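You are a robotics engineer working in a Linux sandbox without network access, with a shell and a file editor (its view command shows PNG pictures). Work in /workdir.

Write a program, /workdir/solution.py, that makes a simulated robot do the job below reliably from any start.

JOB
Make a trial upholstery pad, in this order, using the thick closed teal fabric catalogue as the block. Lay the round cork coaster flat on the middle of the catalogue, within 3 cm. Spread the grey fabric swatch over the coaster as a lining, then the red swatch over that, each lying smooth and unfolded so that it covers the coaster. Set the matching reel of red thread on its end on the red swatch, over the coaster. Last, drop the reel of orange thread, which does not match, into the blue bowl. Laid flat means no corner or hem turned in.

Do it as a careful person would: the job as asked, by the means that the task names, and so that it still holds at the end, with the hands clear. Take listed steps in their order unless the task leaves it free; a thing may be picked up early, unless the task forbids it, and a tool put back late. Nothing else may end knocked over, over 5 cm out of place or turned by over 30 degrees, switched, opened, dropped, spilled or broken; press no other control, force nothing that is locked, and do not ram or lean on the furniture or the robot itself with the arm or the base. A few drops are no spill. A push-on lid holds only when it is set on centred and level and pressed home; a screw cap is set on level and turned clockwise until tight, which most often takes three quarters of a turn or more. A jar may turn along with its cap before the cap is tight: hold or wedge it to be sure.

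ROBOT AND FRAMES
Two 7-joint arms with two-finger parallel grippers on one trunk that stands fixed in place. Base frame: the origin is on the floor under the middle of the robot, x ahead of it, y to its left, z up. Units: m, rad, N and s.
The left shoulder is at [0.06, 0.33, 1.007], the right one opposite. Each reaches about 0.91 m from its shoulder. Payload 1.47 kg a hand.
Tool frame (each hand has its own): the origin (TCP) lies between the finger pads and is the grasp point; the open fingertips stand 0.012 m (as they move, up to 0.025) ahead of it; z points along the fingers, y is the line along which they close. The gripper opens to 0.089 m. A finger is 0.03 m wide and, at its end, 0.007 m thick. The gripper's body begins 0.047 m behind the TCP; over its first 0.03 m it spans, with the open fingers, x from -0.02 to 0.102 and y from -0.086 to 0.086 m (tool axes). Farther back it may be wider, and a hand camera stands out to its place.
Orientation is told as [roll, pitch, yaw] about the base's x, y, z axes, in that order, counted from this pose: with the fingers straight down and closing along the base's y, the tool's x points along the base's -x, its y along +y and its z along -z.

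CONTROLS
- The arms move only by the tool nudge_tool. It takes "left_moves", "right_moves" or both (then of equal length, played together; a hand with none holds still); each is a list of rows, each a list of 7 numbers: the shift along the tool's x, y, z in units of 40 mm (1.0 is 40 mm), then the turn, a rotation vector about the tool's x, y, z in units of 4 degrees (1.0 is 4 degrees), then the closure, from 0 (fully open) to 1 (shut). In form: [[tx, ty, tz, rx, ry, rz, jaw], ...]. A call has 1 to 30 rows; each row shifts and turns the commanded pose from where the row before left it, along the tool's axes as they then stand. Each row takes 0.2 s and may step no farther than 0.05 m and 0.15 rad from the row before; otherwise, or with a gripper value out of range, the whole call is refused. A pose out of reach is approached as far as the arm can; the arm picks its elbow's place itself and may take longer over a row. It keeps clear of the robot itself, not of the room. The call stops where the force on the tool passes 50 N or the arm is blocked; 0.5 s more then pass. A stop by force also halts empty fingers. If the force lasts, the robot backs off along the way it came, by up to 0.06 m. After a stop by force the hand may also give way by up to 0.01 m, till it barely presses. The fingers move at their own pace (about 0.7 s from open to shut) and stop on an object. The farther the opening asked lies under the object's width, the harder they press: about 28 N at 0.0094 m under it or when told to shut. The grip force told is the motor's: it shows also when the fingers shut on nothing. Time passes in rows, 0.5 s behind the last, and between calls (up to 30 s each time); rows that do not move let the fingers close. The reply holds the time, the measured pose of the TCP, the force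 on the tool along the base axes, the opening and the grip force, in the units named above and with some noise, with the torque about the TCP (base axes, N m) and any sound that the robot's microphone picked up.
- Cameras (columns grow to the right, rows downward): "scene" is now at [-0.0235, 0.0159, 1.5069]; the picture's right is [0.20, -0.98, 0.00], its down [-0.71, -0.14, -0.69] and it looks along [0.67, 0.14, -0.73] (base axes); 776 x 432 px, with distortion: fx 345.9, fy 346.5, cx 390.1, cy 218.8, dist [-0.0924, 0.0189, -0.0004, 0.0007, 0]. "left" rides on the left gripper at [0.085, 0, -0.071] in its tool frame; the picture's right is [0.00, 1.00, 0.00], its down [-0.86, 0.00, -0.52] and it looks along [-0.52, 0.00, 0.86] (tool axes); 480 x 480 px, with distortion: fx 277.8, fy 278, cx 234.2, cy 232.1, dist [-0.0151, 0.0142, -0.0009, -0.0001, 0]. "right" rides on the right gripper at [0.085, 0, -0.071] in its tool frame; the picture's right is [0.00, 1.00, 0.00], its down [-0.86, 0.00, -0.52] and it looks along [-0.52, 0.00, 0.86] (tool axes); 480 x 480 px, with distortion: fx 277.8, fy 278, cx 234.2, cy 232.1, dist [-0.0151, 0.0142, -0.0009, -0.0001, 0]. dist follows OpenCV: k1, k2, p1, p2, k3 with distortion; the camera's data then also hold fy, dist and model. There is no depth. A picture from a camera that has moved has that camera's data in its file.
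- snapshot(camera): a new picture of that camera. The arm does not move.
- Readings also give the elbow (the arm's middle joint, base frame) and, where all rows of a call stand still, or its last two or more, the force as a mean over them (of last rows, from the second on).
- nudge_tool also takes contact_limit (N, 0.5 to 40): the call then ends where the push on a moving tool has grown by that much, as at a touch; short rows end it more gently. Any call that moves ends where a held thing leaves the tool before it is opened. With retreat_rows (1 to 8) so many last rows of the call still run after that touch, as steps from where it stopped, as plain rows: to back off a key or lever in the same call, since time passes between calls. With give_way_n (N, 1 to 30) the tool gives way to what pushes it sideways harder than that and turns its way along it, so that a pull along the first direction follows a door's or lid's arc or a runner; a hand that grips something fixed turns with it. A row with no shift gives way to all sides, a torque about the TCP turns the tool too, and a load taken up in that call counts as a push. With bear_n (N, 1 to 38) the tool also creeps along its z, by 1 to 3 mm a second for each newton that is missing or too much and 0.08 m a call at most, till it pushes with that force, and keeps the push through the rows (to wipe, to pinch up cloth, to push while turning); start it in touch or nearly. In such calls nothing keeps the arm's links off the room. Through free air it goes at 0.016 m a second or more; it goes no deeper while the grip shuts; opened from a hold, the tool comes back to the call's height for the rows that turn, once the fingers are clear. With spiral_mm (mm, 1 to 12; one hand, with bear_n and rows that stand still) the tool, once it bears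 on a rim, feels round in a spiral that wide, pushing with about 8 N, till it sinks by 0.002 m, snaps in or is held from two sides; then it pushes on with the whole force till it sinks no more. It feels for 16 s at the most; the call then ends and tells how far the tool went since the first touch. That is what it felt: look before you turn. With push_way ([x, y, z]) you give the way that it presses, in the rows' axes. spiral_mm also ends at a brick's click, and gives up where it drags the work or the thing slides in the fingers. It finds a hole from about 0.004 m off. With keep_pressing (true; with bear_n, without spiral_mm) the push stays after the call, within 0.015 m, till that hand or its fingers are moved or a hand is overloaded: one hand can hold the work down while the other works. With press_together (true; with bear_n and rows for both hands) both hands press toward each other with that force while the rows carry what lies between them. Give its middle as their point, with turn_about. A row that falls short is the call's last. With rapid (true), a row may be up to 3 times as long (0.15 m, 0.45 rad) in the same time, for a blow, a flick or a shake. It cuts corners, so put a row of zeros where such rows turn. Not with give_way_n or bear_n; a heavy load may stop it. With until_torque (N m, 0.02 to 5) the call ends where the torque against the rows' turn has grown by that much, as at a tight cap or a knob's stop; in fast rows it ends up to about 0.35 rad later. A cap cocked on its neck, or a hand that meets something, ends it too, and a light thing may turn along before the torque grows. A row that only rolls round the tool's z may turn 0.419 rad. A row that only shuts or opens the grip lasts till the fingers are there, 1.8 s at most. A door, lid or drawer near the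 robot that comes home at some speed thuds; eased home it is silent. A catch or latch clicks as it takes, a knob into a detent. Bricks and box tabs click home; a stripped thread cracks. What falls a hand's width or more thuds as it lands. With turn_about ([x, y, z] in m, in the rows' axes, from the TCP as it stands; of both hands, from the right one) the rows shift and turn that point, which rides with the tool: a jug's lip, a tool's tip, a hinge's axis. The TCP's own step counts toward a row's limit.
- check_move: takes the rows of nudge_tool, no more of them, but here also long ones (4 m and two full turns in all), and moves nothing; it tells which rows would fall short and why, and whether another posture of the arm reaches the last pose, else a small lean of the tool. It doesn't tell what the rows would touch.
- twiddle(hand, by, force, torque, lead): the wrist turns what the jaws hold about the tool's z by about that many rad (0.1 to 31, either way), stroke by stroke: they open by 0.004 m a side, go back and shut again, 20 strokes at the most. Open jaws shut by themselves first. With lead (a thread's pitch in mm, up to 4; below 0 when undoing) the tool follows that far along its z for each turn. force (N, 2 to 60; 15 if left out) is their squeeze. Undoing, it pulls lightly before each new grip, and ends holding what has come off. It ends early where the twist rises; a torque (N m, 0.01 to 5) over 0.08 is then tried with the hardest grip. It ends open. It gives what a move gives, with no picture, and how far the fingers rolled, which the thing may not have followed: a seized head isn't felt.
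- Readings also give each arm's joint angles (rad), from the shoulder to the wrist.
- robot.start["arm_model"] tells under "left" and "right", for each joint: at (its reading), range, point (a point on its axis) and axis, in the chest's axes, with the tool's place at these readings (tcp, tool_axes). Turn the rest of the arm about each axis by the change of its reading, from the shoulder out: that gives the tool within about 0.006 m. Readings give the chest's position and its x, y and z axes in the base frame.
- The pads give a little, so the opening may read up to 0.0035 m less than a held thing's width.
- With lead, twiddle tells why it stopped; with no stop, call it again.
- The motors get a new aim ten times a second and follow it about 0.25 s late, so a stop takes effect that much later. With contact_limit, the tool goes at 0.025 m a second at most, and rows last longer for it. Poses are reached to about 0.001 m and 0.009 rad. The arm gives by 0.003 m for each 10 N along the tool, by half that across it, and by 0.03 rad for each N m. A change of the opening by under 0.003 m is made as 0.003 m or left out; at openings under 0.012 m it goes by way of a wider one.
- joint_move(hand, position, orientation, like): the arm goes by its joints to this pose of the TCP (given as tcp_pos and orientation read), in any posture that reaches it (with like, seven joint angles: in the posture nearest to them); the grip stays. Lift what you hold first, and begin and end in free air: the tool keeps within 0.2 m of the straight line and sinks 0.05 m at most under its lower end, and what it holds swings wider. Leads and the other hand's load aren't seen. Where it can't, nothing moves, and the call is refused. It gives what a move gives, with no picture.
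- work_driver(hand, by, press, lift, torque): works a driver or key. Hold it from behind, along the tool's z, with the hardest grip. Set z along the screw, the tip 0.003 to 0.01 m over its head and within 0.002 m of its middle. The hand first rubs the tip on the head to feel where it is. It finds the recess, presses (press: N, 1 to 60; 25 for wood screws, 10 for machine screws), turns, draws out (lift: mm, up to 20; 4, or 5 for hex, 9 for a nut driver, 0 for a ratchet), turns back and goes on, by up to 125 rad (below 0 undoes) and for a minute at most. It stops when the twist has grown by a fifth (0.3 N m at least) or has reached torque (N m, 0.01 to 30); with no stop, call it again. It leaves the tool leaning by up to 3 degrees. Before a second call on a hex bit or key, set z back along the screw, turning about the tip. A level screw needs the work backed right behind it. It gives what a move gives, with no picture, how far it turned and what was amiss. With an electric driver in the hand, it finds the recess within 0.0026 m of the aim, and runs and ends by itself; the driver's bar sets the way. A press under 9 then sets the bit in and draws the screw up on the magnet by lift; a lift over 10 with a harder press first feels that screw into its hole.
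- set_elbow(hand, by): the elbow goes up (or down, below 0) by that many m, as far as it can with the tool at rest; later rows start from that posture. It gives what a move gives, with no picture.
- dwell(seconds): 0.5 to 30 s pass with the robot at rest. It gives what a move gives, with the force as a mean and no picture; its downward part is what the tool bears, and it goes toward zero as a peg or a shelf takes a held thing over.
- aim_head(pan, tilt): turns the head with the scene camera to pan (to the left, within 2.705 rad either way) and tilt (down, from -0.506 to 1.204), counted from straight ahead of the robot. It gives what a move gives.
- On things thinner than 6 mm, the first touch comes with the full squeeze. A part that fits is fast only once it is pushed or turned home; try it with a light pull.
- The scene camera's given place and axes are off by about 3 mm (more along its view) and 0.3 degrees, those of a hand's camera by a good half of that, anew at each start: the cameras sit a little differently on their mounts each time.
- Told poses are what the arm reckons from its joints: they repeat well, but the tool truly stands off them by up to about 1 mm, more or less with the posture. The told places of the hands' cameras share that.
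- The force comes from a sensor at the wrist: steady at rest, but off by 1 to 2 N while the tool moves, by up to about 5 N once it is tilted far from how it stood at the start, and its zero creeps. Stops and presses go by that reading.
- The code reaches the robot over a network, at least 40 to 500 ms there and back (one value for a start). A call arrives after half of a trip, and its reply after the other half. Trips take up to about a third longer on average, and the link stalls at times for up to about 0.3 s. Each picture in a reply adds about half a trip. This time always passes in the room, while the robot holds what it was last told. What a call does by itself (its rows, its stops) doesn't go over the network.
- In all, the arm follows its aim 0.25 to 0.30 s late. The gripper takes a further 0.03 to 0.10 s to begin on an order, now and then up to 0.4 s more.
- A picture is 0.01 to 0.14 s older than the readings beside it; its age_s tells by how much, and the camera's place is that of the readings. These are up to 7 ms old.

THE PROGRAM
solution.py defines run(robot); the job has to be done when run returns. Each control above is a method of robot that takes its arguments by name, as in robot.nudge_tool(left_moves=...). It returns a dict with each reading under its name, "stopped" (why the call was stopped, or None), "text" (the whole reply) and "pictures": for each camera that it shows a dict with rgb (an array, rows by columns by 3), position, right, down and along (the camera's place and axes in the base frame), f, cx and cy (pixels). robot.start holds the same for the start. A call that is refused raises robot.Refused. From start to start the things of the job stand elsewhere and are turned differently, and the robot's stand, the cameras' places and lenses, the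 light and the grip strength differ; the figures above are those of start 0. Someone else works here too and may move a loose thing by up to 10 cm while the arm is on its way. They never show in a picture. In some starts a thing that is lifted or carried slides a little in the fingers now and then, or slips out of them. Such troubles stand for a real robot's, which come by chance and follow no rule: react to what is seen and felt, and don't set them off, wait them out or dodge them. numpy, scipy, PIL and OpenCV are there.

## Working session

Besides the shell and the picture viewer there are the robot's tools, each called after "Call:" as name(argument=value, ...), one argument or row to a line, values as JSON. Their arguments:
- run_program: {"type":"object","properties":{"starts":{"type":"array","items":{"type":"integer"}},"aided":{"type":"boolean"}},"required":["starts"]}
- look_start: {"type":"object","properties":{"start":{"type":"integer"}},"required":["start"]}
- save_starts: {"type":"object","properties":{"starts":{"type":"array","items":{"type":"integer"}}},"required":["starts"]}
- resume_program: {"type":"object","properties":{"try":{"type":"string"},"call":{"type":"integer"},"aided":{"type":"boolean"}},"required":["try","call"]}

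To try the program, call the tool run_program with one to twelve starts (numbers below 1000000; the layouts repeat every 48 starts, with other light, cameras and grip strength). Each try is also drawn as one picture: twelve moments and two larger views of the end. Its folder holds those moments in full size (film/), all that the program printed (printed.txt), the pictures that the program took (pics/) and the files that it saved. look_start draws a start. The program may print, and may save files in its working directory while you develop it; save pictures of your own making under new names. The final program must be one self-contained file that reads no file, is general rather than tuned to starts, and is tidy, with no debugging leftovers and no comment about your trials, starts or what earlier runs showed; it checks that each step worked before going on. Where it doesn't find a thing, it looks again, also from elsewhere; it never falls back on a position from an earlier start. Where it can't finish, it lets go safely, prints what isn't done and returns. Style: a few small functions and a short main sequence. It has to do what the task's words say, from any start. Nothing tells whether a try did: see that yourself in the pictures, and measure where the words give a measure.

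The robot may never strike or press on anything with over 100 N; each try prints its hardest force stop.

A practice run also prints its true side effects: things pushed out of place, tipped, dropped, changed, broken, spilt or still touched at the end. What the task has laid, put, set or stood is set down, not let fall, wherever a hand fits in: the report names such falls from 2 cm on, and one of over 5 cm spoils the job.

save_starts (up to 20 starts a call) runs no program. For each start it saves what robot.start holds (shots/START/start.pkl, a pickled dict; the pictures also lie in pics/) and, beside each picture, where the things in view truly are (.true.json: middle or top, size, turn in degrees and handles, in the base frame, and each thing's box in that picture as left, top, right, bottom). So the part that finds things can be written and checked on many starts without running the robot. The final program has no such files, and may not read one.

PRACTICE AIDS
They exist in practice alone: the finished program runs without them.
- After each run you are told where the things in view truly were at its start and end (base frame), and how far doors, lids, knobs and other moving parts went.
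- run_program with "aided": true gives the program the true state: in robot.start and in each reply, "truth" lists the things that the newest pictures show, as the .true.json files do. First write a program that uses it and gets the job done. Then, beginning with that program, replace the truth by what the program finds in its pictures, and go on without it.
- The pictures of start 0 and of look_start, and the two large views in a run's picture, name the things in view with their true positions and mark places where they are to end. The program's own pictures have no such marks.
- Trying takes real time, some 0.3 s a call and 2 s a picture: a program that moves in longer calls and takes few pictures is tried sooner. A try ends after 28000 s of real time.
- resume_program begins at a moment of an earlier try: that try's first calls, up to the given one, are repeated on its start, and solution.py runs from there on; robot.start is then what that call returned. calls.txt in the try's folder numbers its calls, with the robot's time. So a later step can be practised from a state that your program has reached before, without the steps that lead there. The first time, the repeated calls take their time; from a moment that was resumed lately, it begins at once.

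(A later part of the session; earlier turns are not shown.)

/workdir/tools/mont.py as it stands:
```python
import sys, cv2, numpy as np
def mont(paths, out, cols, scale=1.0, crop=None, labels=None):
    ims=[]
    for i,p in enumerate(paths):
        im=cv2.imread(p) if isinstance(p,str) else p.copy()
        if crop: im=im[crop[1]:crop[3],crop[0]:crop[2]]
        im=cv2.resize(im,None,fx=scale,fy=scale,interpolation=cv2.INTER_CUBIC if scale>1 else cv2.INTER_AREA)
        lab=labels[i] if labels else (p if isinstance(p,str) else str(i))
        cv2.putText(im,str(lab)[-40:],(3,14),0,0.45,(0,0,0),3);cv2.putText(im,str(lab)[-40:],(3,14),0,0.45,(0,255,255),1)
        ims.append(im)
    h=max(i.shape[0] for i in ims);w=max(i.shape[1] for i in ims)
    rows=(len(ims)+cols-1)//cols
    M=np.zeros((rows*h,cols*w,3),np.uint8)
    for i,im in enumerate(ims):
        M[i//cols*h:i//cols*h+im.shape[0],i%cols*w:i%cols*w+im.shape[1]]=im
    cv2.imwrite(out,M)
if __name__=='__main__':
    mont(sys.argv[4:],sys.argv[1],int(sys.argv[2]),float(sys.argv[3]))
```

```bash
cd /workdir && cat src/d_bench.py src/e_coaster.py
```

```text
# ---------------------------------------------------------------- keeping track of the table

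def outline_of_hand(opening):
    """Points on the fingers, their linkage, the camera and the wrist, in the tool's frame."""
    half = opening / 2
    parts = [((-0.015, 0.015), half + 0.007, tip_ahead(opening)), ((-0.015, 0.015), half + 0.015, -0.01),
             ((-0.02, 0.02), half + 0.05, -0.045), ((-0.02, 0.102), 0.03, -0.047),
             ((-0.06, -0.04), 0.04, -0.075), ((-0.06, 0.05), 0.04, -0.125), ((-0.13, 0.05), 0.05, -0.25)]
    return np.array([[x, y * k, z] for xs, y, z in parts for x in np.linspace(*xs, 5) for k in (-1, -0.5, 0.5, 1)])


class Bench:
    """The two arms at the table, and where each thing was last seen."""

    def __init__(self, robot):
        self.robot = robot
        self.arms = self.left, self.right = Arm(robot, "left"), Arm(robot, "right")
        self.ahead = robot.start["head pan, tilt"][0]
        self.seen, self.first_seen = {}, {}
        self.latest_view = None
        self.parked = set()
        self.misses = []
        self.coaster_offset = np.zeros(3)

    def park(self, arm):
        if arm not in self.parked:
            arm.rise()
            arm.swing(*arm.raised(self.ahead + arm.sign * rad(70)))
            self.parked.add(arm)

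    def bring(self, arm, target):
        """Have this arm alone over the table."""
        self.park(self.right if arm is self.left else self.left)
        if arm in self.parked or abs(arm.elbow_roll) > 0.6 or abs(arm.axes[2, 1]) > 0.5:
            if arm not in self.parked:
                arm.rise()
            arm.swing(*arm.raised(arm.outward(target)))
            self.parked.discard(arm)

    def nearest_arm(self, point):
        return min(self.arms, key=lambda arm: gap(point, arm.shoulder))

    def outside(self, thing, points):
        """How far points lie outside a thing's outline, seen from above."""
        at, turn, _ = self.seen[thing.name]
        along, across = (points - at) @ heading(turn), (points - at) @ heading(turn + np.pi / 2)
        return thing.patches[0].outline(along, across)

    def over(self, thing, point, margin=0.0):
        return thing.name in self.seen and self.outside(thing, point) < margin

    def ground(self, point):
        """The place on the table or the catalogue that lies under a point."""
        return at_height(point, TABLE + BOOK_H * self.over(CATALOGUE, point))

    def footing(self, point):
        """The same, but on top of the finished pad where that is in the way."""
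        return self.ground(point) + (COASTER_H + 0.002) * UP * self.over(COASTER, point, 0.012)

    def clearance(self, points, ignore=()):
        """The least distance of the points from the things that stand on the table."""
        things = [t for t in (CATALOGUE, BOWL, RED_REEL, ORANGE_REEL) if t.name in self.seen and t not in ignore]
        return min((np.maximum(self.outside(t, points), points[:, 2] - self.seen[t.name].at[2] - t.height).min()
                    for t in things), default=1.0)

    def merit(self, arm, poses, opening, ignore=()):
        """Zero for poses that are well in range, natural and clear of everything; less otherwise."""
        points = np.vstack([pos + outline_of_hand(opening) @ axes.T for pos, axes in poses])
        twist = max(abs(arm.twist(*pose)) for pose in poses)
        slack = min(arm.slack(*pose) for pose in poses)
        return (min(slack - 0.03, 0) + 4 * min(slack, 0) + 3 * min(self.clearance(points, ignore) - 0.015, 0)
                - 0.005 * twist - 0.1 * max(twist - rad(100), 0))

    def note(self, view, thing, near, reach):
        """Find a thing in a view, on whatever it rests, and remember it."""
        reel = thing.name.endswith("reel")
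        found = view.find(thing._replace(least_score=thing.least_score / 2), near, reach, self.ahead)
        if found:
            rest = self.footing(found.at) if reel else self.ground(found.at)
            found = view.find(thing, found.at if thing in (CATALOGUE, BOWL) else rest, 0.04, self.ahead)
        if found and gap(found.at, self.nearest_arm(found.at).shoulder) < (0.86 if reel else 0.95):
            self.seen[thing.name] = found
            self.first_seen.setdefault(thing.name, found)
            return found
        return thing.toppled and self.note(view, thing.toppled, near, reach)

    def expect(self, thing, place):
        """Remember where to look for a thing that has been handled."""
        self.seen[thing.name] = Sighting(self.ground(place), self.ahead, 0.0)

    def view(self, arm, target, height):
        self.bring(arm, target)
        arm.move(arm.view_pose(target, height))
        self.latest_view = arm.view()
        return self.latest_view

    def survey(self, things):
        """Look over the whole table with the head. Returns the things that were not found."""
        for arm in self.arms:
            self.park(arm)
        self.robot.aim_head(pan=self.ahead, tilt=0.85)
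        view = View(self.robot.snapshot(camera="scene")["pictures"]["scene"])
        middle = at_height(0.6 * heading(self.ahead), TABLE)
        return [thing for thing in things if not self.note(view, thing, middle, 0.7)]

    def scan(self, things):
        """Look for things with the hands' cameras, place by place. Returns those still missing."""
        for across, along in (0.3, 0.55), (0.2, 0.75), (0.0, 0.5), (-0.1, 0.75), (-0.3, 0.5), (-0.5, 0.6):
            if things:
                spot = at_height(along * heading(self.ahead) + across * heading(self.ahead + np.pi / 2), TABLE)
                view = self.view(self.nearest_arm(spot), spot, 0.42)
                things = [thing for thing in things if not self.note(view, thing, spot, 0.4)]
        return things

    def search(self, thing):
        if self.survey([thing]) and self.scan([thing]):
            raise Trouble(f"the {thing.name} is not to be found within reach")

    def where(self, thing):
        if thing.name not in self.seen:
            self.search(thing)
        return self.seen[thing.name].at

    def locate(self, thing, arm):
        """A fresh sighting from right above the thing."""
        for _ in range(5):
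            last = self.where(thing)
            found = self.note(self.view(arm, last, 0.21 + thing.height + thing.size / 2), thing, last, 0.2)
            if not found:
                del self.seen[thing.name]
            elif gap(found.at, last) < 0.04:
                return found
        raise Trouble(f"the {thing.name} cannot be made out")

    def glance(self, thing, arm):
        """Look past the fingers from close by. Returns how far the thing has been moved since it was last seen."""
        last = self.seen[thing.name]
        found = arm.view(unseen=0.5).find(thing._replace(turns=min(thing.turns, 60)), last.at, 0.13, last.turn)
        if not found or gap(found.at, last.at) < 0.015:
            return np.zeros(3)
        self.seen[thing.name] = found
        return found.at - last.at

    def pad(self, arm):
        """The middle of the coaster's top, once it lies on the catalogue."""
        self.expect(COASTER, self.locate(CATALOGUE, arm).at + self.coaster_offset)
        return self.where(COASTER) + COASTER_H * UP

    def free_hands(self, thing):
        """After a setback: set down whatever is still held, rise clear and note where the thing was left."""
        for arm in set(self.arms) - self.parked:
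            self.expect(thing, arm.pos)
            with suppress(Setback):
                if arm.opening < 0.001 < arm.width:
                    arm.touch_down(arm.pos[2] - TABLE)
            with suppress(Setback):
                arm.let_go()


# ---------------------------------------------------------------- the coaster

PUSH_OPENING = 0.06
SCOOP_SLOPE = rad(38)


def find_table_corner(bench, arm):
    """The table's near left corner, from a wide look that a closer one bears out."""
    ahead, left = heading(bench.ahead), heading(bench.ahead + np.pi / 2)
    for aside in (0.12, 0.25, 0.0):
        spot = at_height(bench.where(COASTER), TABLE) - 0.1 * ahead + aside * left
        wide = bench.view(arm, spot, 0.42).find(TABLE_CORNER, spot, 0.3, bench.ahead)
        if wide:
            inside = wide.at + 0.1 * heading(wide.turn) - 0.05 * heading(wide.turn + np.pi / 2)
            close = bench.view(arm, inside, 0.3).find(TABLE_CORNER, wide.at, 0.1, bench.ahead)
            if close and gap(close.at, wide.at) < 0.03:
                return close
    raise Trouble("the table's edge cannot be made out")


def push_poses(arm, start, end):
    """Where the hand begins and ends to slide the coaster, cradled between the open fingertips."""
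    way = heading(bearing(end - start))
    axes = aim(arm.outward(start) + wrap(bearing(way) - arm.outward(start), np.pi))
    behind = np.sqrt(COASTER_R ** 2 - PUSH_OPENING ** 2 / 4) + 0.015
    return [tips_at(tips + 0.0025 * UP, axes, PUSH_OPENING) for tips in (start - (behind + 0.01) * way, end - behind * way)]


def push_coaster(arm, start, end):
    """Come up to the coaster's rim, see that it still lies there, and slide it along."""
    (first, axes), (last, _) = push_poses(arm, start, end)
    way = heading(bearing(end - start))
    arm.move((first + 0.07 * UP, axes, PUSH_OPENING), (first + 0.04 * UP, axes))
    if arm.move((first, axes), step=0.005, contact_limit=4):
        raise Setback("the fingers came down on something")
    arm.shift(0.01 * way, step=0.008)
    view = arm.view()
    by_fingertips = [start + COASTER_H * UP - 0.028 * way + aside * axes[:, 1] for aside in (-0.02, 0.02)]
    if min(view.share("cork", spot, 0.008) for spot in by_fingertips) < 0.5:
        raise Setback("the coaster has been moved")
    arm.move((last, axes), step=0.008)
    arm.shift(-0.005 * way)
    arm.shift(0.1 * UP)


def drag_coaster(arm, start, way):
    """Draw the coaster some way along by fingertips on its top, where there is no room behind it."""
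    pos, axes = tips_at(at_height(start - 0.01 * way, TABLE + BOOK_H + 0.015), aim(arm.outward(start)), 0.02)
    arm.move((pos + 0.04 * UP, axes, 0.02), (pos, axes))
    if arm.touch_down(BOOK_H + 0.012):
        arm.bear_down(7.0, (arm.pos + 0.075 * way, axes))
    arm.shift(0.1 * UP)


def slide_towards_edge(bench, arm, start, edge):
    """Push the coaster out over the left edge, or else get it clear of what is in the way. Returns its new place."""
    ahead, left = heading(edge.turn), heading(edge.turn + np.pi / 2)
    spots = [edge.at + along * ahead - 0.02 * left for along in np.arange(0.06, 0.2, 0.01)]

    def merit(end):
        squeeze = min(bench.clearance(np.linspace(start, end, 12)) - COASTER_R - 0.003, 0)
        return 10 * squeeze + bench.merit(arm, push_poses(arm, start, end), PUSH_OPENING) - 0.1 * gap(end, spots[2])

    end = max(spots, key=merit)
    if merit(end) > -0.04:
        push_coaster(arm, start, end)
    else:
        end = max((start + 0.03 * heading(angle) for angle in AZIMUTHS),
                  key=lambda place: bench.clearance(place[None]) - 0.7 * gap(place, spots[2]))
        drag_coaster(arm, start, heading(bearing(end - start)))
    return end


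def scoop_pose(centre, azimuth, tilt, opening, drop=0.0):
    """The pose in which the lower finger bears the rim of a coaster that is tilted about its far edge."""
    way = heading(azimuth)
    rim = centre + COASTER_R * way + 2 * COASTER_R * (np.sin(tilt) * UP - np.cos(tilt) * way) - drop * UP
    axes = aim(azimuth, np.pi / 2 - SCOOP_SLOPE, np.pi / 2)
    upper_side = axes[:, 1] * np.sign(axes[2, 1])
    return rim + upper_side * opening / 2 - axes[:, 2] * (tip_ahead(opening) - 0.02), axes, opening


def scoop_coaster(arm, centre, azimuth):
    """Get a finger under the overhanging rim, tilt the coaster up and shut on it."""
    under, axes, opening = scoop_pose(centre, azimuth, 0, 0.05, drop=0.006)
    outside = under - 0.045 * heading(azimuth)
    arm.swing(outside + 0.12 * UP, axes)
    arm.move((outside, axes, opening), step=0.02)
    arm.move((under, axes), step=0.005, contact_limit=4)
    arm.move(*[scoop_pose(centre, azimuth, tilt, opening) for tilt in np.linspace(0, SCOOP_SLOPE, 5)], step=0.006)
    arm.move(*[scoop_pose(centre, azimuth, SCOOP_SLOPE, width) for width in np.linspace(opening, COASTER_H, 9)[1:]])
    arm.grip(0)
    return arm.holds(COASTER_H)


def set_coaster_down(arm, centre, azimuth):
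    """Rest the far edge, open, lower the near rim on the lower finger and draw it out."""
    arm.move(scoop_pose(centre, azimuth, SCOOP_SLOPE, COASTER_H, drop=-0.001)[:2], step=0.004, contact_limit=2)
    arm.move(*[scoop_pose(centre, azimuth, SCOOP_SLOPE, width) for width in np.linspace(0.015, 0.055, 5)],
             *[scoop_pose(centre, azimuth, tilt, 0.055) for tilt in rad([30, 24, 18, 13])], step=0.006)
    arm.shift(-0.03 * heading(azimuth), step=0.004)


def carry_coaster(bench, arm, centre, edge):
    inward = edge.turn - np.pi / 2
    if scoop_coaster(arm, centre, inward + rad(10)):
        azimuth = inward + rad(35)
        goal = bench.ground(bench.where(CATALOGUE)) - 0.006 * heading(azimuth)
        lifted = arm.pos + (BOOK_H + 0.015) * UP + 0.04 * heading(inward)
        arm.move((lifted, arm.axes), scoop_pose(goal, azimuth, SCOOP_SLOPE, COASTER_H, drop=-0.015)[:2], step=0.015)
        moved = bench.glance(CATALOGUE, arm)
        arm.shift(moved, step=0.015)
        set_coaster_down(arm, goal + moved, azimuth)
        bench.expect(COASTER, goal + moved)
    else:
        arm.move((arm.pos - 0.04 * heading(inward), arm.axes, 0.05), step=0.01)
    arm.shift(0.14 * UP)
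    arm.grip(OPEN)


def lay_coaster(bench, coaster):
    """Slide the coaster out over the table's edge, where it can be gripped, and lay it on the catalogue."""
    arm = bench.left
    book = bench.locate(CATALOGUE, arm).at
    if TABLE_CORNER.name not in bench.seen:
        bench.seen[TABLE_CORNER.name] = find_table_corner(bench, arm)
    edge = bench.seen[TABLE_CORNER.name]
    place = bench.locate(coaster, arm).at
    if gap(place, book) < 0.015:
        bench.coaster_offset = at_height(place - book, 0)
        return True
    if (edge.at - place) @ heading(edge.turn + np.pi / 2) < 0.026:
        carry_coaster(bench, arm, place, edge)
    elif place[2] > TABLE:
        push_coaster(arm, place, bench.ground(book))
        bench.expect(coaster, book)
    else:
        bench.expect(coaster, slide_towards_edge(bench, arm, place, edge))
    return False
```

```bash
cd /workdir && cat src/f_cloth.py src/g_reels.py src/h_main.py
```

```text
# ---------------------------------------------------------------- the swatches

PINCH_OPENING = 0.027
PINCH_OFFSET = 0.04                 # from the swatch's middle towards one hem
PINCH_LEAN = rad(35)
PINCH_FORCE = 8.0
SPRING_BACK = 0.006                 # the opening pleat pushes the swatch back by this much
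# The fingertips' way when draping: along the pull from the goal's middle, and above it.
DRAPE = [(-0.065, 0.15), (-0.065, 0.12), (-0.045, 0.095), (-0.0125, 0.0735), (0.014, 0.047), (0.03, 0.023), (0.037, 0.006)]

# A hand at the hem that lies along way from the middle, leaning to one side of that way.
Pinch = namedtuple("Pinch", "arm side middle way")


def pinch_pose(pinch, along=PINCH_OFFSET, above=0.0):
    axes = aim(pinch.way - pinch.side * np.pi / 2, PINCH_LEAN)
    return tips_at(pinch.middle + along * heading(pinch.way) + above * UP, axes, 0.0)


def find_hem(view, thing, near, way):
    """Where a swatch's middle would be, told only by the hem that lies along way from it."""
    half = thing.patches[0]._replace(outline=lambda x, y: np.where(x > 0.015, SQUARE(x, y), np.inf))
    return view.find(thing._replace(patches=[half]), near, 0.05, way)


def lies_open(view, thing, swatch):
    """Whether a swatch has its full width and reaches into all four corners of its square."""
    x, y = grid(0.1, 0.001)
    colour, _ = view.plan(view.layer(thing.patches[0].colour), swatch.at + 0.002 * UP, 0.1, 0.001)
    along = np.array([x * np.cos(way) + y * np.sin(way) for way in swatch.turn + QUARTERS])
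    cloth = along[:, blur(colour * (along.max(axis=0) < SWATCH / 2), 2) > 0.45]
    return all((cloth[k] + cloth[k - 1] > SWATCH - 0.02).any() and np.ptp(cloth[k]) > SWATCH - 0.009 for k in range(4))


def ease_of_taking(bench, pinch):
    on_book = [CATALOGUE] if pinch.middle[2] > TABLE else []
    return bench.merit(pinch.arm, [pinch_pose(pinch), pinch_pose(pinch, 0.0, 0.15)], PINCH_OPENING, on_book)


def choose_pinches(bench, arms, thing, hems, goal):
    """How to take a swatch by one of its hems, and how to lay it square with the catalogue."""
    def taking(pinch):
        spot = pinch.middle + PINCH_OFFSET * heading(pinch.way)
        on_an_edge = abs(bench.outside(CATALOGUE, spot)) < 0.025
        on_both = thing is GREY and bench.over(RED, spot, 0.02)
        return ease_of_taking(bench, pinch) - on_an_edge - on_both

    def laying(pinch):
        poses = [pinch_pose(pinch, *DRAPE[i]) for i in (1, -1)]
        return bench.merit(pinch.arm, poses, PINCH_OPENING, [CATALOGUE])

    plans = []
    for arm, side, hem in product(arms, (1, -1), hems):
        take = Pinch(arm, side, hem.at, hem.turn)
        lay = max((Pinch(arm, side, goal, way) for way in bench.seen[CATALOGUE.name].turn + QUARTERS), key=laying)
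        plans.append((taking(take) + laying(lay) + 0.3 * hem.score, take, lay))
    return max(plans, key=lambda plan: plan[0])[1:]


def reach_for_hem(pinch):
    arm, clear = pinch.arm, TABLE + BOOK_H + 0.018 - pinch.middle[2]
    arm.move((*pinch_pose(pinch, above=clear + 0.05), PINCH_OPENING), pinch_pose(pinch, above=clear))
    arm.press_evenly(clear + 0.012, PINCH_FORCE)


def pinch_up(pinch):
    """Pinch a pleat and lift until the swatch hangs free."""
    arm = pinch.arm
    arm.bear_down(PINCH_FORCE, *[(arm.pos, arm.axes, 0.0)] * 4)
    if arm.width < 0.0014:
        raise Setback("too little cloth was pinched")
    arm.move(pinch_pose(pinch, -0.01, 0.15), step=0.02)


def drape(pinch):
    """Land the free hem first and draw the swatch out over the pinch's middle."""
    pinch.arm.move(pinch_pose(pinch, *DRAPE[0]), step=0.02)
    pinch.arm.move(*[pinch_pose(pinch, *point) for point in DRAPE[1:]], step=0.01)


def drape_over_coaster(bench, thing, pinch):
    """Drape, and peel the swatch off again as long as it lies askew. Returns whether it lies well."""
    arm = pinch.arm
    arm.move(pinch_pose(pinch, *DRAPE[0]), step=0.02)
    correction = bench.glance(CATALOGUE, arm)
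    goal = bench.ground(pinch.middle + correction) + SPRING_BACK * heading(pinch.way)
    for tolerance in 0.005, 0.006, 0.008, 0.011:
        pinch = pinch._replace(middle=pinch.middle + correction)
        drape(pinch)
        lying = find_hem(arm.view(unseen=0.5), thing._replace(turns=30, least_score=0.5), goal, pinch.way + np.pi)
        if lying and gap(lying.at, goal) < tolerance:
            return True
        arm.move(*[pinch_pose(pinch, *point) for point in DRAPE[::-1]], step=0.015)
        if not lying:
            break
        correction = goal - lying.at
    return False


def release_and_pat(arm):
    """Let the pleat go and press it flat."""
    place = arm.pos
    arm.move(*[(place, arm.axes, opening) for opening in (0.013, 0.02, 0.03, 0.04)])
    arm.shift(0.03 * UP, step=0.02)
    arm.grip(0)
    arm.move((place + 0.009 * UP, arm.axes))
    arm.touch_down(0.03, force=4.0)
    arm.move((arm.pos + 0.02 * UP, arm.axes), (arm.pos + 0.1 * UP, arm.axes, OPEN))


def four_hems(swatch):
    return [swatch._replace(turn=swatch.turn + quarter) for quarter in QUARTERS]


def true_hems(view, thing, swatch):
    """The hems of a swatch that is not flat, without the one opposite the clearest, which may be a fold."""
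    hems = [find_hem(view, thing, hem.at, hem.turn) or hem._replace(score=0.0) for hem in four_hems(swatch)]
    clearest = np.argmax([hem.score for hem in hems])
    return [hems[clearest - k] for k in (0, 1, 3)]


def layer_below(thing):
    """The step that comes before spreading this swatch, and what it lays."""
    return (lay_coaster, COASTER) if thing is GREY else (spread, GREY)


def choose_jutting_pinch(bench, arm, thing, swatch):
    """A pinch that has both fingertips on the swatch where it juts out over the layer below."""
    view, cell = bench.latest_view, 0.002
    x, y = grid(0.11, cell)
    points = swatch.at + np.dstack([x, y, 0 * x])
    cloth = blur(view.plan(view.layer(thing.patches[0].colour), swatch.at, 0.11, cell)[0], 1) > 0.5
    cloth &= bench.outside(thing, points) < 0
    beyond_book = bench.outside(CATALOGUE, points)
    room = np.min([cell * cv2.distanceTransform(np.uint8(cloth), cv2.DIST_L2, 3),
                   bench.outside(layer_below(thing)[1], points), np.maximum(-beyond_book, beyond_book - 0.025)], axis=0)
    plans = []
    for azimuth in AZIMUTHS:
        finger = np.round((PINCH_OPENING / 2 + 0.003) / cell * heading(azimuth + np.pi / 2)[:2]).astype(int)
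        fit = np.min([np.roll(room, k * finger, (0, 1)) for k in (-1, 0, 1)], axis=0)
        spot = bench.ground(points.reshape(-1, 3)[fit.argmax()])
        way = bearing(spot - swatch.at)
        pinch = Pinch(arm, wrap(way - azimuth) / (np.pi / 2), spot - PINCH_OFFSET * heading(way), way)
        plans.append((5 * min(fit.max(), 0.015) + ease_of_taking(bench, pinch), pinch))
    return max(plans, key=lambda plan: plan[0])[1]


def put_back(bench, thing, pinch):
    """Lay the held swatch in its old place, and see that the layer below has stayed."""
    pinch = pinch._replace(middle=bench.first_seen[thing.name].at)
    drape(pinch)
    release_and_pat(pinch.arm)
    bench.expect(thing, pinch.middle)
    persist(bench, *layer_below(thing))


def spread(bench, thing):
    """Lay a swatch flat over the coaster. One that lies badly there goes back to its old place first."""
    bench.where(thing)
    arm = choose_pinches(bench, bench.arms, thing, four_hems(bench.seen[thing.name]), bench.where(COASTER))[0].arm
    goal = bench.pad(arm)
    swatch = bench.locate(thing._replace(least_score=0.3), arm)
    flat = lies_open(bench.latest_view, thing, swatch)
    centred = bench.over(thing, goal, -COASTER_R - (0.002 if thing is GREY else 0.0))
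    if flat and centred and bench.latest_view.share("cork", goal, COASTER_R) < 0.02:
        return True
    if bench.over(layer_below(thing)[1], swatch.at, SWATCH / 2):
        take, lay = choose_jutting_pinch(bench, arm, thing, swatch), None
        reach_for_hem(take)
    else:
        level = flat and abs(bench.outside(CATALOGUE, swatch.at)) > 0.06
        hems = four_hems(swatch) if level else true_hems(bench.latest_view, thing, swatch)
        take, lay = choose_pinches(bench, [arm], thing, hems, goal)
        reach_for_hem(take)
        if level and bench.glance(thing, arm).any():
            raise Setback(f"the {thing.name} has been moved")
    pinch_up(take)
    if lay and drape_over_coaster(bench, thing, lay):
        release_and_pat(arm)
        bench.expect(thing, goal)
    else:
        put_back(bench, thing, take)
    return False


# ---------------------------------------------------------------- the reels

REEL_OPENING = 0.048
REEL_GRIP = 0.036                   # height of the grasp point over a reel's foot

# A way to take a reel. span lies between the jaws; the reel is to be set down on foot, with top
# pointing up and the hand at one of the twists.
Grip = namedtuple("Grip", "point axes span opening foot top twists", defaults=[UP, AZIMUTHS])


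def ease(bench, arm, reel, pos, axes, opening=REEL_OPENING):
    """The merit of a pose at a reel; the hand should keep away from the tall things in the swatches' row."""
    hand = pos + outline_of_hand(opening) @ axes.T
    beyond = ((hand - bench.first_seen[RED.name].at) @ heading(bench.ahead)).max() + 0.1
    return bench.merit(arm, [(pos, axes), (pos + 0.08 * UP, axes)], opening, [reel]) - 0.4 * max(beyond, 0)


def best_axes(bench, arm, reel, foot, lean, twists=AZIMUTHS):
    """The easiest way to have the hand at a standing reel, and its merit."""
    options = [aim(arm.outward(foot) + twist, lean) for twist in twists]
    merits = [ease(bench, arm, reel, foot + REEL_GRIP * UP, axes) for axes in options]
    return options[np.argmax(merits)], max(merits)


def choose_reel_grip(bench, reel, goal):
    """The arm and the hand's axes that suit both taking a standing reel and bringing it to the goal."""
    plans = []
    for arm, (rank, lean) in product(bench.arms, enumerate(rad([40, 30, 15]))):
        take, easy = best_axes(bench, arm, reel, bench.where(reel), lean)
        easy += best_axes(bench, arm, reel, goal, lean)[1]
        plans.append((easy - 0.01 * rank - 0.03 * gap(bench.where(reel), arm.shoulder), arm, take))
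    return max(plans, key=lambda plan: plan[0])[1:]


def grasp(arm, grip):
    """Come down over a reel and shut on it. Returns the grip as made."""
    arm.move((grip.point + 0.04 * UP, grip.axes, grip.opening))
    if arm.move((grip.point, grip.axes), step=0.005, contact_limit=3):
        arm.shift(0.003 * UP)
    if arm.pos[2] < grip.point[2] + 0.015:
        arm.grip(grip.span + 0.004)
        arm.grip(0)
    if not arm.holds(grip.span):
        raise Setback("the reel was missed")
    return grip._replace(point=arm.pos)


def upper_end(bench, arm, reel, lying):
    """Look at the near or the far end of a toppled reel. Returns the direction of the end that has the hole."""
    azimuth = arm.outward(lying.at) + wrap(lying.turn - arm.outward(lying.at), np.pi)
    looks = []
    for end, lean in (-heading(azimuth), rad(35)), (heading(azimuth), rad(20)):
        axes = aim(azimuth, lean)
        looks.append((end, lying.at + 0.14 * end + 0.22 * UP - axes @ CAMERA, axes))
    end, *pose = max(looks, key=lambda look: ease(bench, arm, reel, *look[1:]))
    arm.move(*arm.sweep((arm.pos + 0.03 * UP, arm.axes), pose))
    view = arm.view()
    hole, _ = view.plan(view.layer("spot"), lying.at + REEL_R * UP + REEL_H / 2 * end, 0.004, 0.001)
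    return end if hole.max() > 0.5 else -end


def lying_grips(lying, top):
    """Ways to take a toppled reel that is to be stood up with top upward, if that is given.

    From far aslant, a quarter turn of the hand does that. From above, by its ends or by one flange,
    the hand needs less room, but the reel stays lying; it is then laid across the arm's way."""
    def pose(way, lean, ahead):
        return lying.at + 0.027 * UP + ahead * heading(way), aim(way, rad(lean))

    for quarter, (lean, ahead) in product(range(4), [(0, 0.009), (0, -0.009), (25, 0.003), (25, -0.014), (50, -0.004)]):
        span, twists = (REEL_H, [0.0]) if quarter % 2 else (2 * REEL_R, rad([-80, 80]))
        yield Grip(*pose(lying.turn + QUARTERS[quarter], lean, ahead), span, span + 0.014, lying.at, UP,
                   AZIMUTHS if top is None else twists)
    if top is not None:
        for aslant in pose(bearing(-top), 55, -0.012), pose(bearing(top), -30, 0.01):
            yield Grip(*aslant, 2 * REEL_R, 2 * REEL_R + 0.014, lying.at + REEL_R * UP - REEL_H / 2 * top, top)


def take_toppled_reel(bench, arm, reel, lying):
    """Use the grip that has the most room, best one that stands the reel up, but a different one after a miss."""
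    def kind(grip):
        return grip.span, grip.top[2], *np.sign(grip.axes[:, 2].round(1))

    def merit(grip):
        detour = grip.top[2] * (0.12 if bench.over(COASTER, lying.at, -0.03) else 0.035)
        return ease(bench, arm, reel, grip.point, grip.axes, grip.opening) - detour - 0.04 * bench.misses.count(kind(grip))

    grip = max(lying_grips(lying, upper_end(bench, arm, reel, lying) if reel is RED_REEL else None), key=merit)
    bench.misses.append(kind(grip))
    arm.move(*arm.sweep((arm.pos + 0.02 * UP, arm.axes), (grip.point + 0.11 * UP, grip.axes)))
    grip = grasp(arm, grip)
    bench.misses.clear()
    return grip


def take_upturned_reel(bench, arm, reel, foot):
    """Take a reel that stands on its plain end; the red one so that a quarter turn lays it on its side."""
    axes, _ = best_axes(bench, arm, reel, foot, rad(55))
    back = -heading(attitude(axes)[0])
    grip = Grip(foot + REEL_GRIP * UP + 0.012 * back, axes, 2 * REEL_R, REEL_OPENING + 0.01, foot)
    if reel is RED_REEL:
        grip = grip._replace(foot=foot + REEL_H / 2 * UP - REEL_R * back, top=back)
    bench.bring(arm, foot)
    arm.move(*arm.sweep((arm.pos, arm.axes), (grip.point + 0.14 * UP, axes)))
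    return grasp(arm, grip)


def take_reel(bench, arm, reel, end, axes):
    """Grip a reel, aiming by the end with the hole. Returns the grip, or None if it is not where it was."""
    foot = bench.footing(bench.where(reel))
    bench.bring(arm, foot)
    hover = foot + (REEL_GRIP + 0.06) * UP - 0.04 * axes[:, 2]
    arm.move((at_height(hover, 0.95) - 0.03 * axes[:, 2], axes, REEL_OPENING), (hover, axes))
    view = arm.view()
    standing = view.find(end, foot, 0.035)
    if standing:
        bench.seen[reel.name] = standing
        return grasp(arm, Grip(standing.at + REEL_GRIP * UP, axes, 2 * REEL_R, REEL_OPENING, standing.at))
    del bench.seen[reel.name]
    lying = bench.note(view, reel.toppled, foot, 0.1)
    if lying and not view.find(end, lying.at, 0.02):
        return take_toppled_reel(bench, arm, reel, lying)
    if not lying and gap(bench.where(reel), foot) < 0.012:
        return take_upturned_reel(bench, arm, reel, bench.where(reel))
    return None


def carry_reel(bench, arm, reel, goal, grip):
    """Bring the reel's foot to just above the goal, over the things on the way."""
    foot, top = grip.axes.T @ (grip.foot - grip.point), grip.axes.T @ grip.top
    axes, _ = best_axes(bench, arm, reel, goal, np.arctan2(top[0], -top[2]), grip.twists)
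    end = goal - axes @ foot
    outline = np.vstack([outline_of_hand(arm.width), foot])
    for height in max(end[2], arm.pos[2]) + np.arange(0.018, 0.15, 0.02):
        way = arm.sweep((at_height(arm.pos, height), arm.axes), (at_height(end, height), axes))
        points = [pos + outline @ turned.T for _, (pos, turned, _) in arm.rows(way, 0.04) if pos[2] > height - 1e-6]
        if bench.clearance(np.vstack(points), [reel]) > 0.015:
            break
    arm.move(*way, (end + 0.018 * UP, axes), step=0.015)


def stand_reel(bench, reel):
    """Stand the red reel on the pad."""
    arm, axes = choose_reel_grip(bench, reel, bench.footing(bench.where(COASTER)))
    goal = bench.footing(bench.pad(arm))
    standing = bench.latest_view.find(RED_END, goal, 0.02)
    if standing:
        bench.seen[reel.name] = standing
        return True
    grip = take_reel(bench, arm, reel, RED_END, axes)
    if grip:
        carry_reel(bench, arm, reel, goal, grip)
        moved = bench.glance(CATALOGUE, arm)
        arm.shift(moved, step=0.015)
        arm.touch_down(0.035)
        bench.expect(reel, goal + moved)
        arm.let_go()
    return False


def in_bowl(view, bowl):
    """Whether something of the warm colours of the orange reel shows through the bowl's mouth."""
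    return view.share("warm", bowl + BOWL_H * UP, BOWL_R - 0.012) > 0.022


def drop_reel(bench, reel):
    """Lower the orange reel into the bowl's mouth and let it go."""
    arm, axes = choose_reel_grip(bench, reel, bench.where(BOWL) + BOWL_H * UP)
    bowl = bench.locate(BOWL, arm).at
    if in_bowl(bench.latest_view, bowl):
        return True
    grip = take_reel(bench, arm, reel, ORANGE_END, axes)
    if grip:
        carry_reel(bench, arm, reel, bowl + BOWL_H * UP, grip)
        arm.shift(bench.glance(BOWL, arm), step=0.015)
        arm.touch_down(arm.pos[2] - (TABLE + BOWL_H - 0.055 + arm.width + 0.035 * arm.axes[2, 0]))
        bench.expect(reel, arm.pos)
        arm.let_go()
    return False


# ---------------------------------------------------------------- the job

# Each step looks first and returns True if it sees its work done; else it does one round of work.
STEPS = [("lay the coaster on the catalogue", lay_coaster, COASTER),
         ("spread the grey swatch", spread, GREY),
         ("spread the red swatch", spread, RED),
         ("stand the red reel on the pad", stand_reel, RED_REEL),
         ("drop the orange reel into the bowl", drop_reel, ORANGE_REEL)]


def persist(bench, step, thing):
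    for _ in range(16):
        try:
            if step(bench, thing):
                return
        except (Setback, bench.robot.Refused):
            bench.free_hands(thing)
    raise Trouble(f"the {thing.name} does not come to its place")


def run(robot):
    bench, to_do = Bench(robot), list(STEPS)
    try:
        bench.scan(bench.survey([CATALOGUE, COASTER, GREY, RED, RED_REEL, ORANGE_REEL, BOWL]))
        while to_do:
            persist(bench, *to_do[0][1:])
            del to_do[0]
    except (Trouble, Setback, robot.Refused) as trouble:
        print(f"Stopped: {trouble}. Not done: {'; '.join(name for name, *_ in to_do)}.")
    for arm in bench.arms:
        with suppress(Setback, robot.Refused):
            bench.park(arm)
```

```bash
cd /workdir && cat tools/lib.py tools/ed.py tools/pick.py tools/verdict.sh tools/story.sh build.sh tools/inj.sh; cat dev/harness.py; ls; ls shots | head -80; cat /tmp/c2.py
```

```text
import sys,glob,re; sys.path.insert(0,'/workdir/tools')
from views import *
import types
S=types.ModuleType('S'); exec(''.join(open(f).read() for f in sorted(glob.glob('/workdir/src/*.py'))),S.__dict__)
np.set_printoptions(precision=3,suppress=True,linewidth=200)
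def log(run): return open(f'/workdir/runs/{run}/log.txt').read().split('\n')
def runs(*pats): return [d.split('/')[-1] for p in pats for d in sorted(glob.glob(f'/workdir/runs/{p}*'))]
def width_at(L,n):
    w=0.0888
    for l in L:
        m=re.match(r'\[\s*(\d+) .* w ([\d.]+) F',l)
        if m and int(m[1])<n: w=float(m[2])
    return w
def phase_at(L,n):
    ph=''
    for l in L:
        m=re.match(r'\[\s*(\d+) .*>> (\w+)',l)
        if m and int(m[1])<n: ph=m[2]
    return ph
def truth(V,n,name):
    for v in sorted(V,key=lambda v:abs(v[0]-n)):
        ts=[t for t in v[3] if t['name']==name and 'centre' in t]
        if ts: return ts
def sub(path, old, new, count=1):
    s=open(path).read(); assert old in s, (path, old); open(path,'w').write(s.replace(old,new,count))
def between(path, a, b=None):
    s=open(path).read(); i=s.index(a); return s[i:s.index(b,i) if b else None]
A,ARM,SEE,B,C,F,G,M=['/workdir/src/'+n+'.py' for n in 'a_base b_arm c_see d_bench e_coaster f_cloth g_reels h_main'.split()]
H='/workdir/dev/harness.py'
import sys; sys.path.insert(0,'/workdir/tools')
from lib import *
# pick.py cols scale RUN:call ...
cols=int(sys.argv[1]); scale=float(sys.argv[2]); ims=[]; labs=[]; cache={}
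for a in sys.argv[3:]:
    r,n=a.split(':'); V=cache.setdefault(r,views(r))
    v=min(V,key=lambda v:abs(v[0]-int(n))); ims.append(v[2]['rgb'][:,:,::-1]); labs.append(f'{r} {v[0]}')
mont(ims,'/workdir/view/t.jpg',cols,scale,labels=labs)
#!/bin/bash
for p in "$@"; do for d in /workdir/runs/$p*; do echo "$(basename $d) $(grep VERDICT $d/log.txt)"; grep 'RAISED\|injected\|REFUSED\|Traceback\|drape_over_coaster False\|lies_open False\|drag_' $d/log.txt | cut -c1-130 | sed 's/^/      /'; done; done
#!/bin/bash
# story.sh RUN [from-call] [lines]
grep "SEE\|>>\|<<\|!!\|VERD" /workdir/runs/$1/log.txt | grep -v "SEE catal\|>> lies_open" | uniq | awk -v f=${2:-0} '{n=substr($0,2,3)+0; if(n>=f) print}' | sed -E 's/^\[ *([0-9]+) +[0-9.]+\]/\1/; s/ F \[.*!!/ !!/; s/centre=//; s/lies_open=/o/; s/top_z=/t/' | cut -c1-135 | head -${3:-60}
#!/bin/bash
# build.sh dev [extra.py] | final
cd /workdir
if [ "$1" = dev ]; then cat src/*.py $2 dev/harness.py > solution.py; else cat src/*.py > solution.py; fi
python3 -c "import ast;ast.parse(open('solution.py').read())"
#!/bin/bash
# inj.sh SEED COUNT things
cd /workdir
python3 - "$@" <<'P' > /tmp/inj.py
import sys
A={'c':('coaster',['scoop_coaster']),'g':('grey swatch',['pinch_up','drape_over_coaster','drape']),'r':('red swatch',['pinch_up','drape_over_coaster','drape']),'R':('red reel',['carry_reel']),'O':('orange reel',['carry_reel'])}
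print(f"\n_SEED, _COUNT, _SLIPS = {sys.argv[1]}, {sys.argv[2]}, {dict(A[k] for k in sys.argv[3])}")
print(open('/workdir/dev/inject.py').read())
P
./build.sh dev /tmp/inj.py


# ======== development harness (not part of the final program)
import json as _json, pickle as _pickle, time as _time, traceback as _tb
np.set_printoptions(precision=3, suppress=True, linewidth=200)
_run = run
_LOG = open('log.txt', 'w')
_state = {'truth': [], 't': 0, 'n': 0, 'views': []}
def _log(*a):
    print(f"[{_state['n']:3d} {_state['t']:6.1f}]", *a, file=_LOG); _LOG.flush()
_NAMES = {'catalogue': 'fabric catalogue', 'coaster': 'coaster', 'grey swatch': 'fabric swatch', 'red swatch': 'fabric swatch', 'bowl': 'slop bowl',
          'red reel': 'thread spool', 'orange reel': 'thread spool', "reel's hole": 'thread spool'}
class _Spy:
    def __init__(s, robot): s._r = robot; s.start = robot.start; s.Refused = robot.Refused
    def __getattr__(s, name):
        def call(**kw):
            _state['n'] += 1
            try: r = getattr(s._r, name)(**kw)
            except s.Refused as e:
                _log('REFUSED', name, str(e)[:300]); raise
            _state['t'] = r.get('t', _state['t'])
            if name == 'snapshot':
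                _state['truth'] = r.get('truth', [])
                p = dict(r['pictures'][kw['camera']]); p['rgb'] = cv2.imencode('.png', p['rgb'])[1]
                _state['views'].append((_state['n'], kw['camera'], p, _state['truth'], r.get(kw['camera'] + '_width')))
            extra = [l for l in r['text'].split('\n') if not l.startswith(('t:', 'left_', 'right_', 'chest', 'head pan', 'taken', 'left joints', 'right joints')) and 'changed by as much' not in l]
            side = kw.get('hand') or ('left' if 'left_moves' in kw else 'right' if 'right_moves' in kw else None)
            if side:
                opt = {k: v for k, v in kw.items() if k in ('contact_limit', 'bear_n')}
                if opt or _state.get('phase') == 'reach_for_hem': opt['T'] = np.array(r[side + '_ft_torque'])
                _log(' ', name[:5], side[0], np.array(r[side + '_tcp_pos']), 'w', r[side + '_width'], 'F', np.round(r[side + '_contact_force'], 1), 'q', np.round(r[side + '_joint angles'], 1), 'el', round(r[side + '_elbow'][2], 2), opt or '', ('!! ' + ' | '.join(extra)[:260]) if extra else '')
            return r
        return call
_find = View.find
def _spy_find(self, thing, near, reach, facing=0.0):
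    f = _find(self, thing._replace(least_score=0), near, reach, facing)
    ts = [t for t in _state['truth'] if t['name'] == _NAMES.get(thing.name) and 'centre' in t]
    note = ''
    if ts:
        t = min(ts, key=lambda t: gap(t['centre'], f.at))
        note = f"err {np.round((f.at - t['centre'])[:2] * 1000)} " + ' '.join(f'{k}={t[k]}' for k in ('centre', 'tilt', 'lies_open', 'top_z') if k in t)
    _log('SEE', thing.name, f'{f.score:.2f}', 'ok' if f.score >= thing.least_score else 'NO', f.at, f'{np.degrees(f.turn):.0f}', note)
    return f if f.score >= thing.least_score else None
View.find = _spy_find
def _trace(name):
    fn = globals()[name]
    def wrapped(*a, **k):
        _log('>>', name, a[2].name if name == 'persist' else ''); _state['phase'] = name
        outer = _state.get('step')
        if name == 'persist': _state['step'] = a[2].name
        try: out = fn(*a, **k)
        except (Setback, Trouble) as e:
            _log('<< RAISED', name, repr(e)); raise
        if name == 'persist': _state['step'] = outer
        if name == 'grasp': _log('<< grip lean', round(np.degrees(attitude(out.axes)[1])), 'twist', round(np.degrees(a[0].twist(out.point, out.axes))), 'w', a[0].width, 'top', out.top)
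        if isinstance(out, (bool, np.bool_)): _log('<<', name, out)
        return out
    globals()[name] = wrapped
for _n in ('reach_for_hem push_coaster drag_coaster scoop_coaster set_coaster_down pinch_up drape drape_over_coaster release_and_pat lies_open peel_off put_back take_reel take_toppled_reel take_upturned_reel upper_end grasp carry_reel persist' + ' ' + globals().get('_EXTRA', '')).split():
    if _n in globals(): _trace(_n)
def _verdict_full(robot):
    robot.aim_head(pan=robot.start['head pan, tilt'][0], tilt=0.85); robot.snapshot(camera='scene')
    T = _state['truth']; P = lambda t: np.array(t.get('centre', t.get('top')))
    last = lambda name: [t for v in _state['views'] for t in v[3] if t['name'] == name][-1]
    book, co, bowl = P(last('fabric catalogue')), P(last('coaster')), P(last('slop bowl'))
    out = f'coaster {gap(book, co) * 1000:.0f}'; ok = gap(book, co) < 0.025
    sw = sorted((t for t in T if t['name'] == 'fabric swatch' and gap(P(t), co) < 0.07), key=lambda t: P(t)[2]); ok &= len(sw) == 2
    for t in sw:
        c = np.array(t['own_corners'])[:, :2]; e = np.roll(c, -1, 0) - c; d = co[:2] - c
        m = (abs(e[:, 0] * d[:, 1] - e[:, 1] * d[:, 0]) / norm(e, axis=1)).min() - 0.05
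        out += f" | margin {m * 1000:.0f} open {t['lies_open']} top {t['top_z']}"; ok &= m > 0 and t['lies_open'] > 0.97
    sp = [t for t in T if t['name'] == 'thread spool'] + [t for v in _state['views'][-2:-1] for t in v[3] if t['name'] == 'thread spool']
    r = min(sp, key=lambda t: gap(P(t), co)); o = min(sp, key=lambda t: gap(P(t), bowl))
    out += f" | reel {gap(P(r), co) * 1000:.0f} tilt {r['tilt']} | bowl {gap(P(o), bowl) * 1000:.0f}"; ok &= gap(P(r), co) < 0.025 and r['tilt'] < 5 and gap(P(o), bowl) < 0.05
    text = open('log.txt').read()
    _log('VERDICT', 'GOOD' if ok else 'BAD', out, '| setbacks', text.count('RAISED'), 'slips', text.count('): the held thing left the tool; the commanded pose is now the measured one\')'), 'drapes', text.count('>> drape '), 'pinches', text.count('>> pinch_up'))
def run(robot):
    try: globals().get('_experiment', _run)(_Spy(robot))
    except Exception:
        _log(_tb.format_exc()); print(_tb.format_exc()[-600:])
    try: globals().get("_verdict", _verdict_full)(_Spy(robot))
    except Exception: _log(_tb.format_exc())
    _pickle.dump(_state['views'], open('views.pkl', 'wb'))
build.sh
dev
pics
runs
shots
solution.py
src
start0
tools
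view
0
1
10
1000
1001
1002
1003
1004
1005
1006
1007
1008
1009
1010
1011
1012
1013
1014
1015
1016
1017
1018
1019
11
12
13
14
15
16
17
18
19
2
20
21
22
23
24
25
26
27
28
29
3
30
31
32
33
34
35
36
37
38
39
4
40
41
42
43
44
45
46
47
5
6
7
8
9
import sys; sys.path.insert(0,'/workdir/tools')
from lib import *
import cv2
from multiprocessing import Pool
def one(run):
    try: v=views(run)[0]
    except Exception: return []
    if v[1]!='scene': return []
    L=log(run); m=re.search(r'\] (-?\d+) ',[l for l in L if 'SEE coaster' in l][0]); ahead=np.radians(float(m[1]))
    out=[]
    for th,name in (S.ORANGE_REEL,'thread spool'),(S.RED_REEL,'thread spool'),(S.COASTER,'coaster'),(S.BOWL,'slop bowl'):
        view=S.View(v[2])
        for t in v[3]:
            if t['name']==name and 'centre' in t:
                p=view.pixels(np.array(t['centre'])[None,None])[0,0]; r=int(345*(th.size*0.75+0.015)/np.linalg.norm(np.array(t['centre'])-v[2]['position']))
                cv2.circle(view.clear,(int(p[0]),int(p[1])),r,0,-1)
        for T in [th]+([th.toppled] if th.toppled else []):
            f=view.find(T._replace(least_score=0),S.at_height(0.6*S.heading(ahead),0.75),0.7,ahead)
            g=min(S.gap(f.at,[0.06,s*0.33,0]) for s in (1,-1))
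            if f.score>0.8*T.least_score: out.append(f'{run} {T.name} {T is th} {f.score:.2f}/{T.least_score} {f.at[:2]} gap {g:.2f}')
    return out
seen={}
for r in runs('023','025','027','028','029','036'): seen[r.split('_')[1]]=r
with Pool(4) as p: R=sum(p.map(one,list(seen.values())),[])
print(len(seen),len(R))
for r in sorted(R,key=lambda r:r[-4:])[:25]: print(r)
```

```bash
cd /workdir && cat tools/views.py; ls runs | wc -l; ls runs | grep ^041; python3 tools/pick.py 1 1.3 041_start102:4 041_start111:4; ls shots/1000 shots/1000/pics; nproc
```

```text
import pickle, cv2, numpy as np, sys
sys.path.insert(0,'/workdir/tools')
from mont import mont
def views(run):
    out=[]
    for n,cam,p,tr,w in pickle.load(open(f'/workdir/runs/{run}/views.pkl','rb')):
        p=dict(p); p['rgb']=cv2.imdecode(p['rgb'],1); out.append((n,cam,p,tr,w))
    return out
if __name__=='__main__':
    run=sys.argv[1]; cols=int(sys.argv[2]); scale=float(sys.argv[3]); want=[int(x) for x in sys.argv[4:]]
    V=[v for v in views(run) if (v[0] in want if want else v[1]!='scene')]
    mont([v[2]['rgb'][:,:,::-1] for v in V],'/workdir/view/t.jpg',cols,scale,labels=[f'{v[0]} {v[1]}' for v in V])
111
041_start100
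041_start101
041_start102
041_start103
041_start104
041_start105
041_start106
041_start107
041_start108
041_start109
041_start110
041_start111
shots/1000:
pics
start.pkl

shots/1000/pics:
000_left.json
000_left.png
000_left.true.json
000_right.json
000_right.png
000_right.true.json
000_scene.json
000_scene.png
000_scene.true.json
2
```

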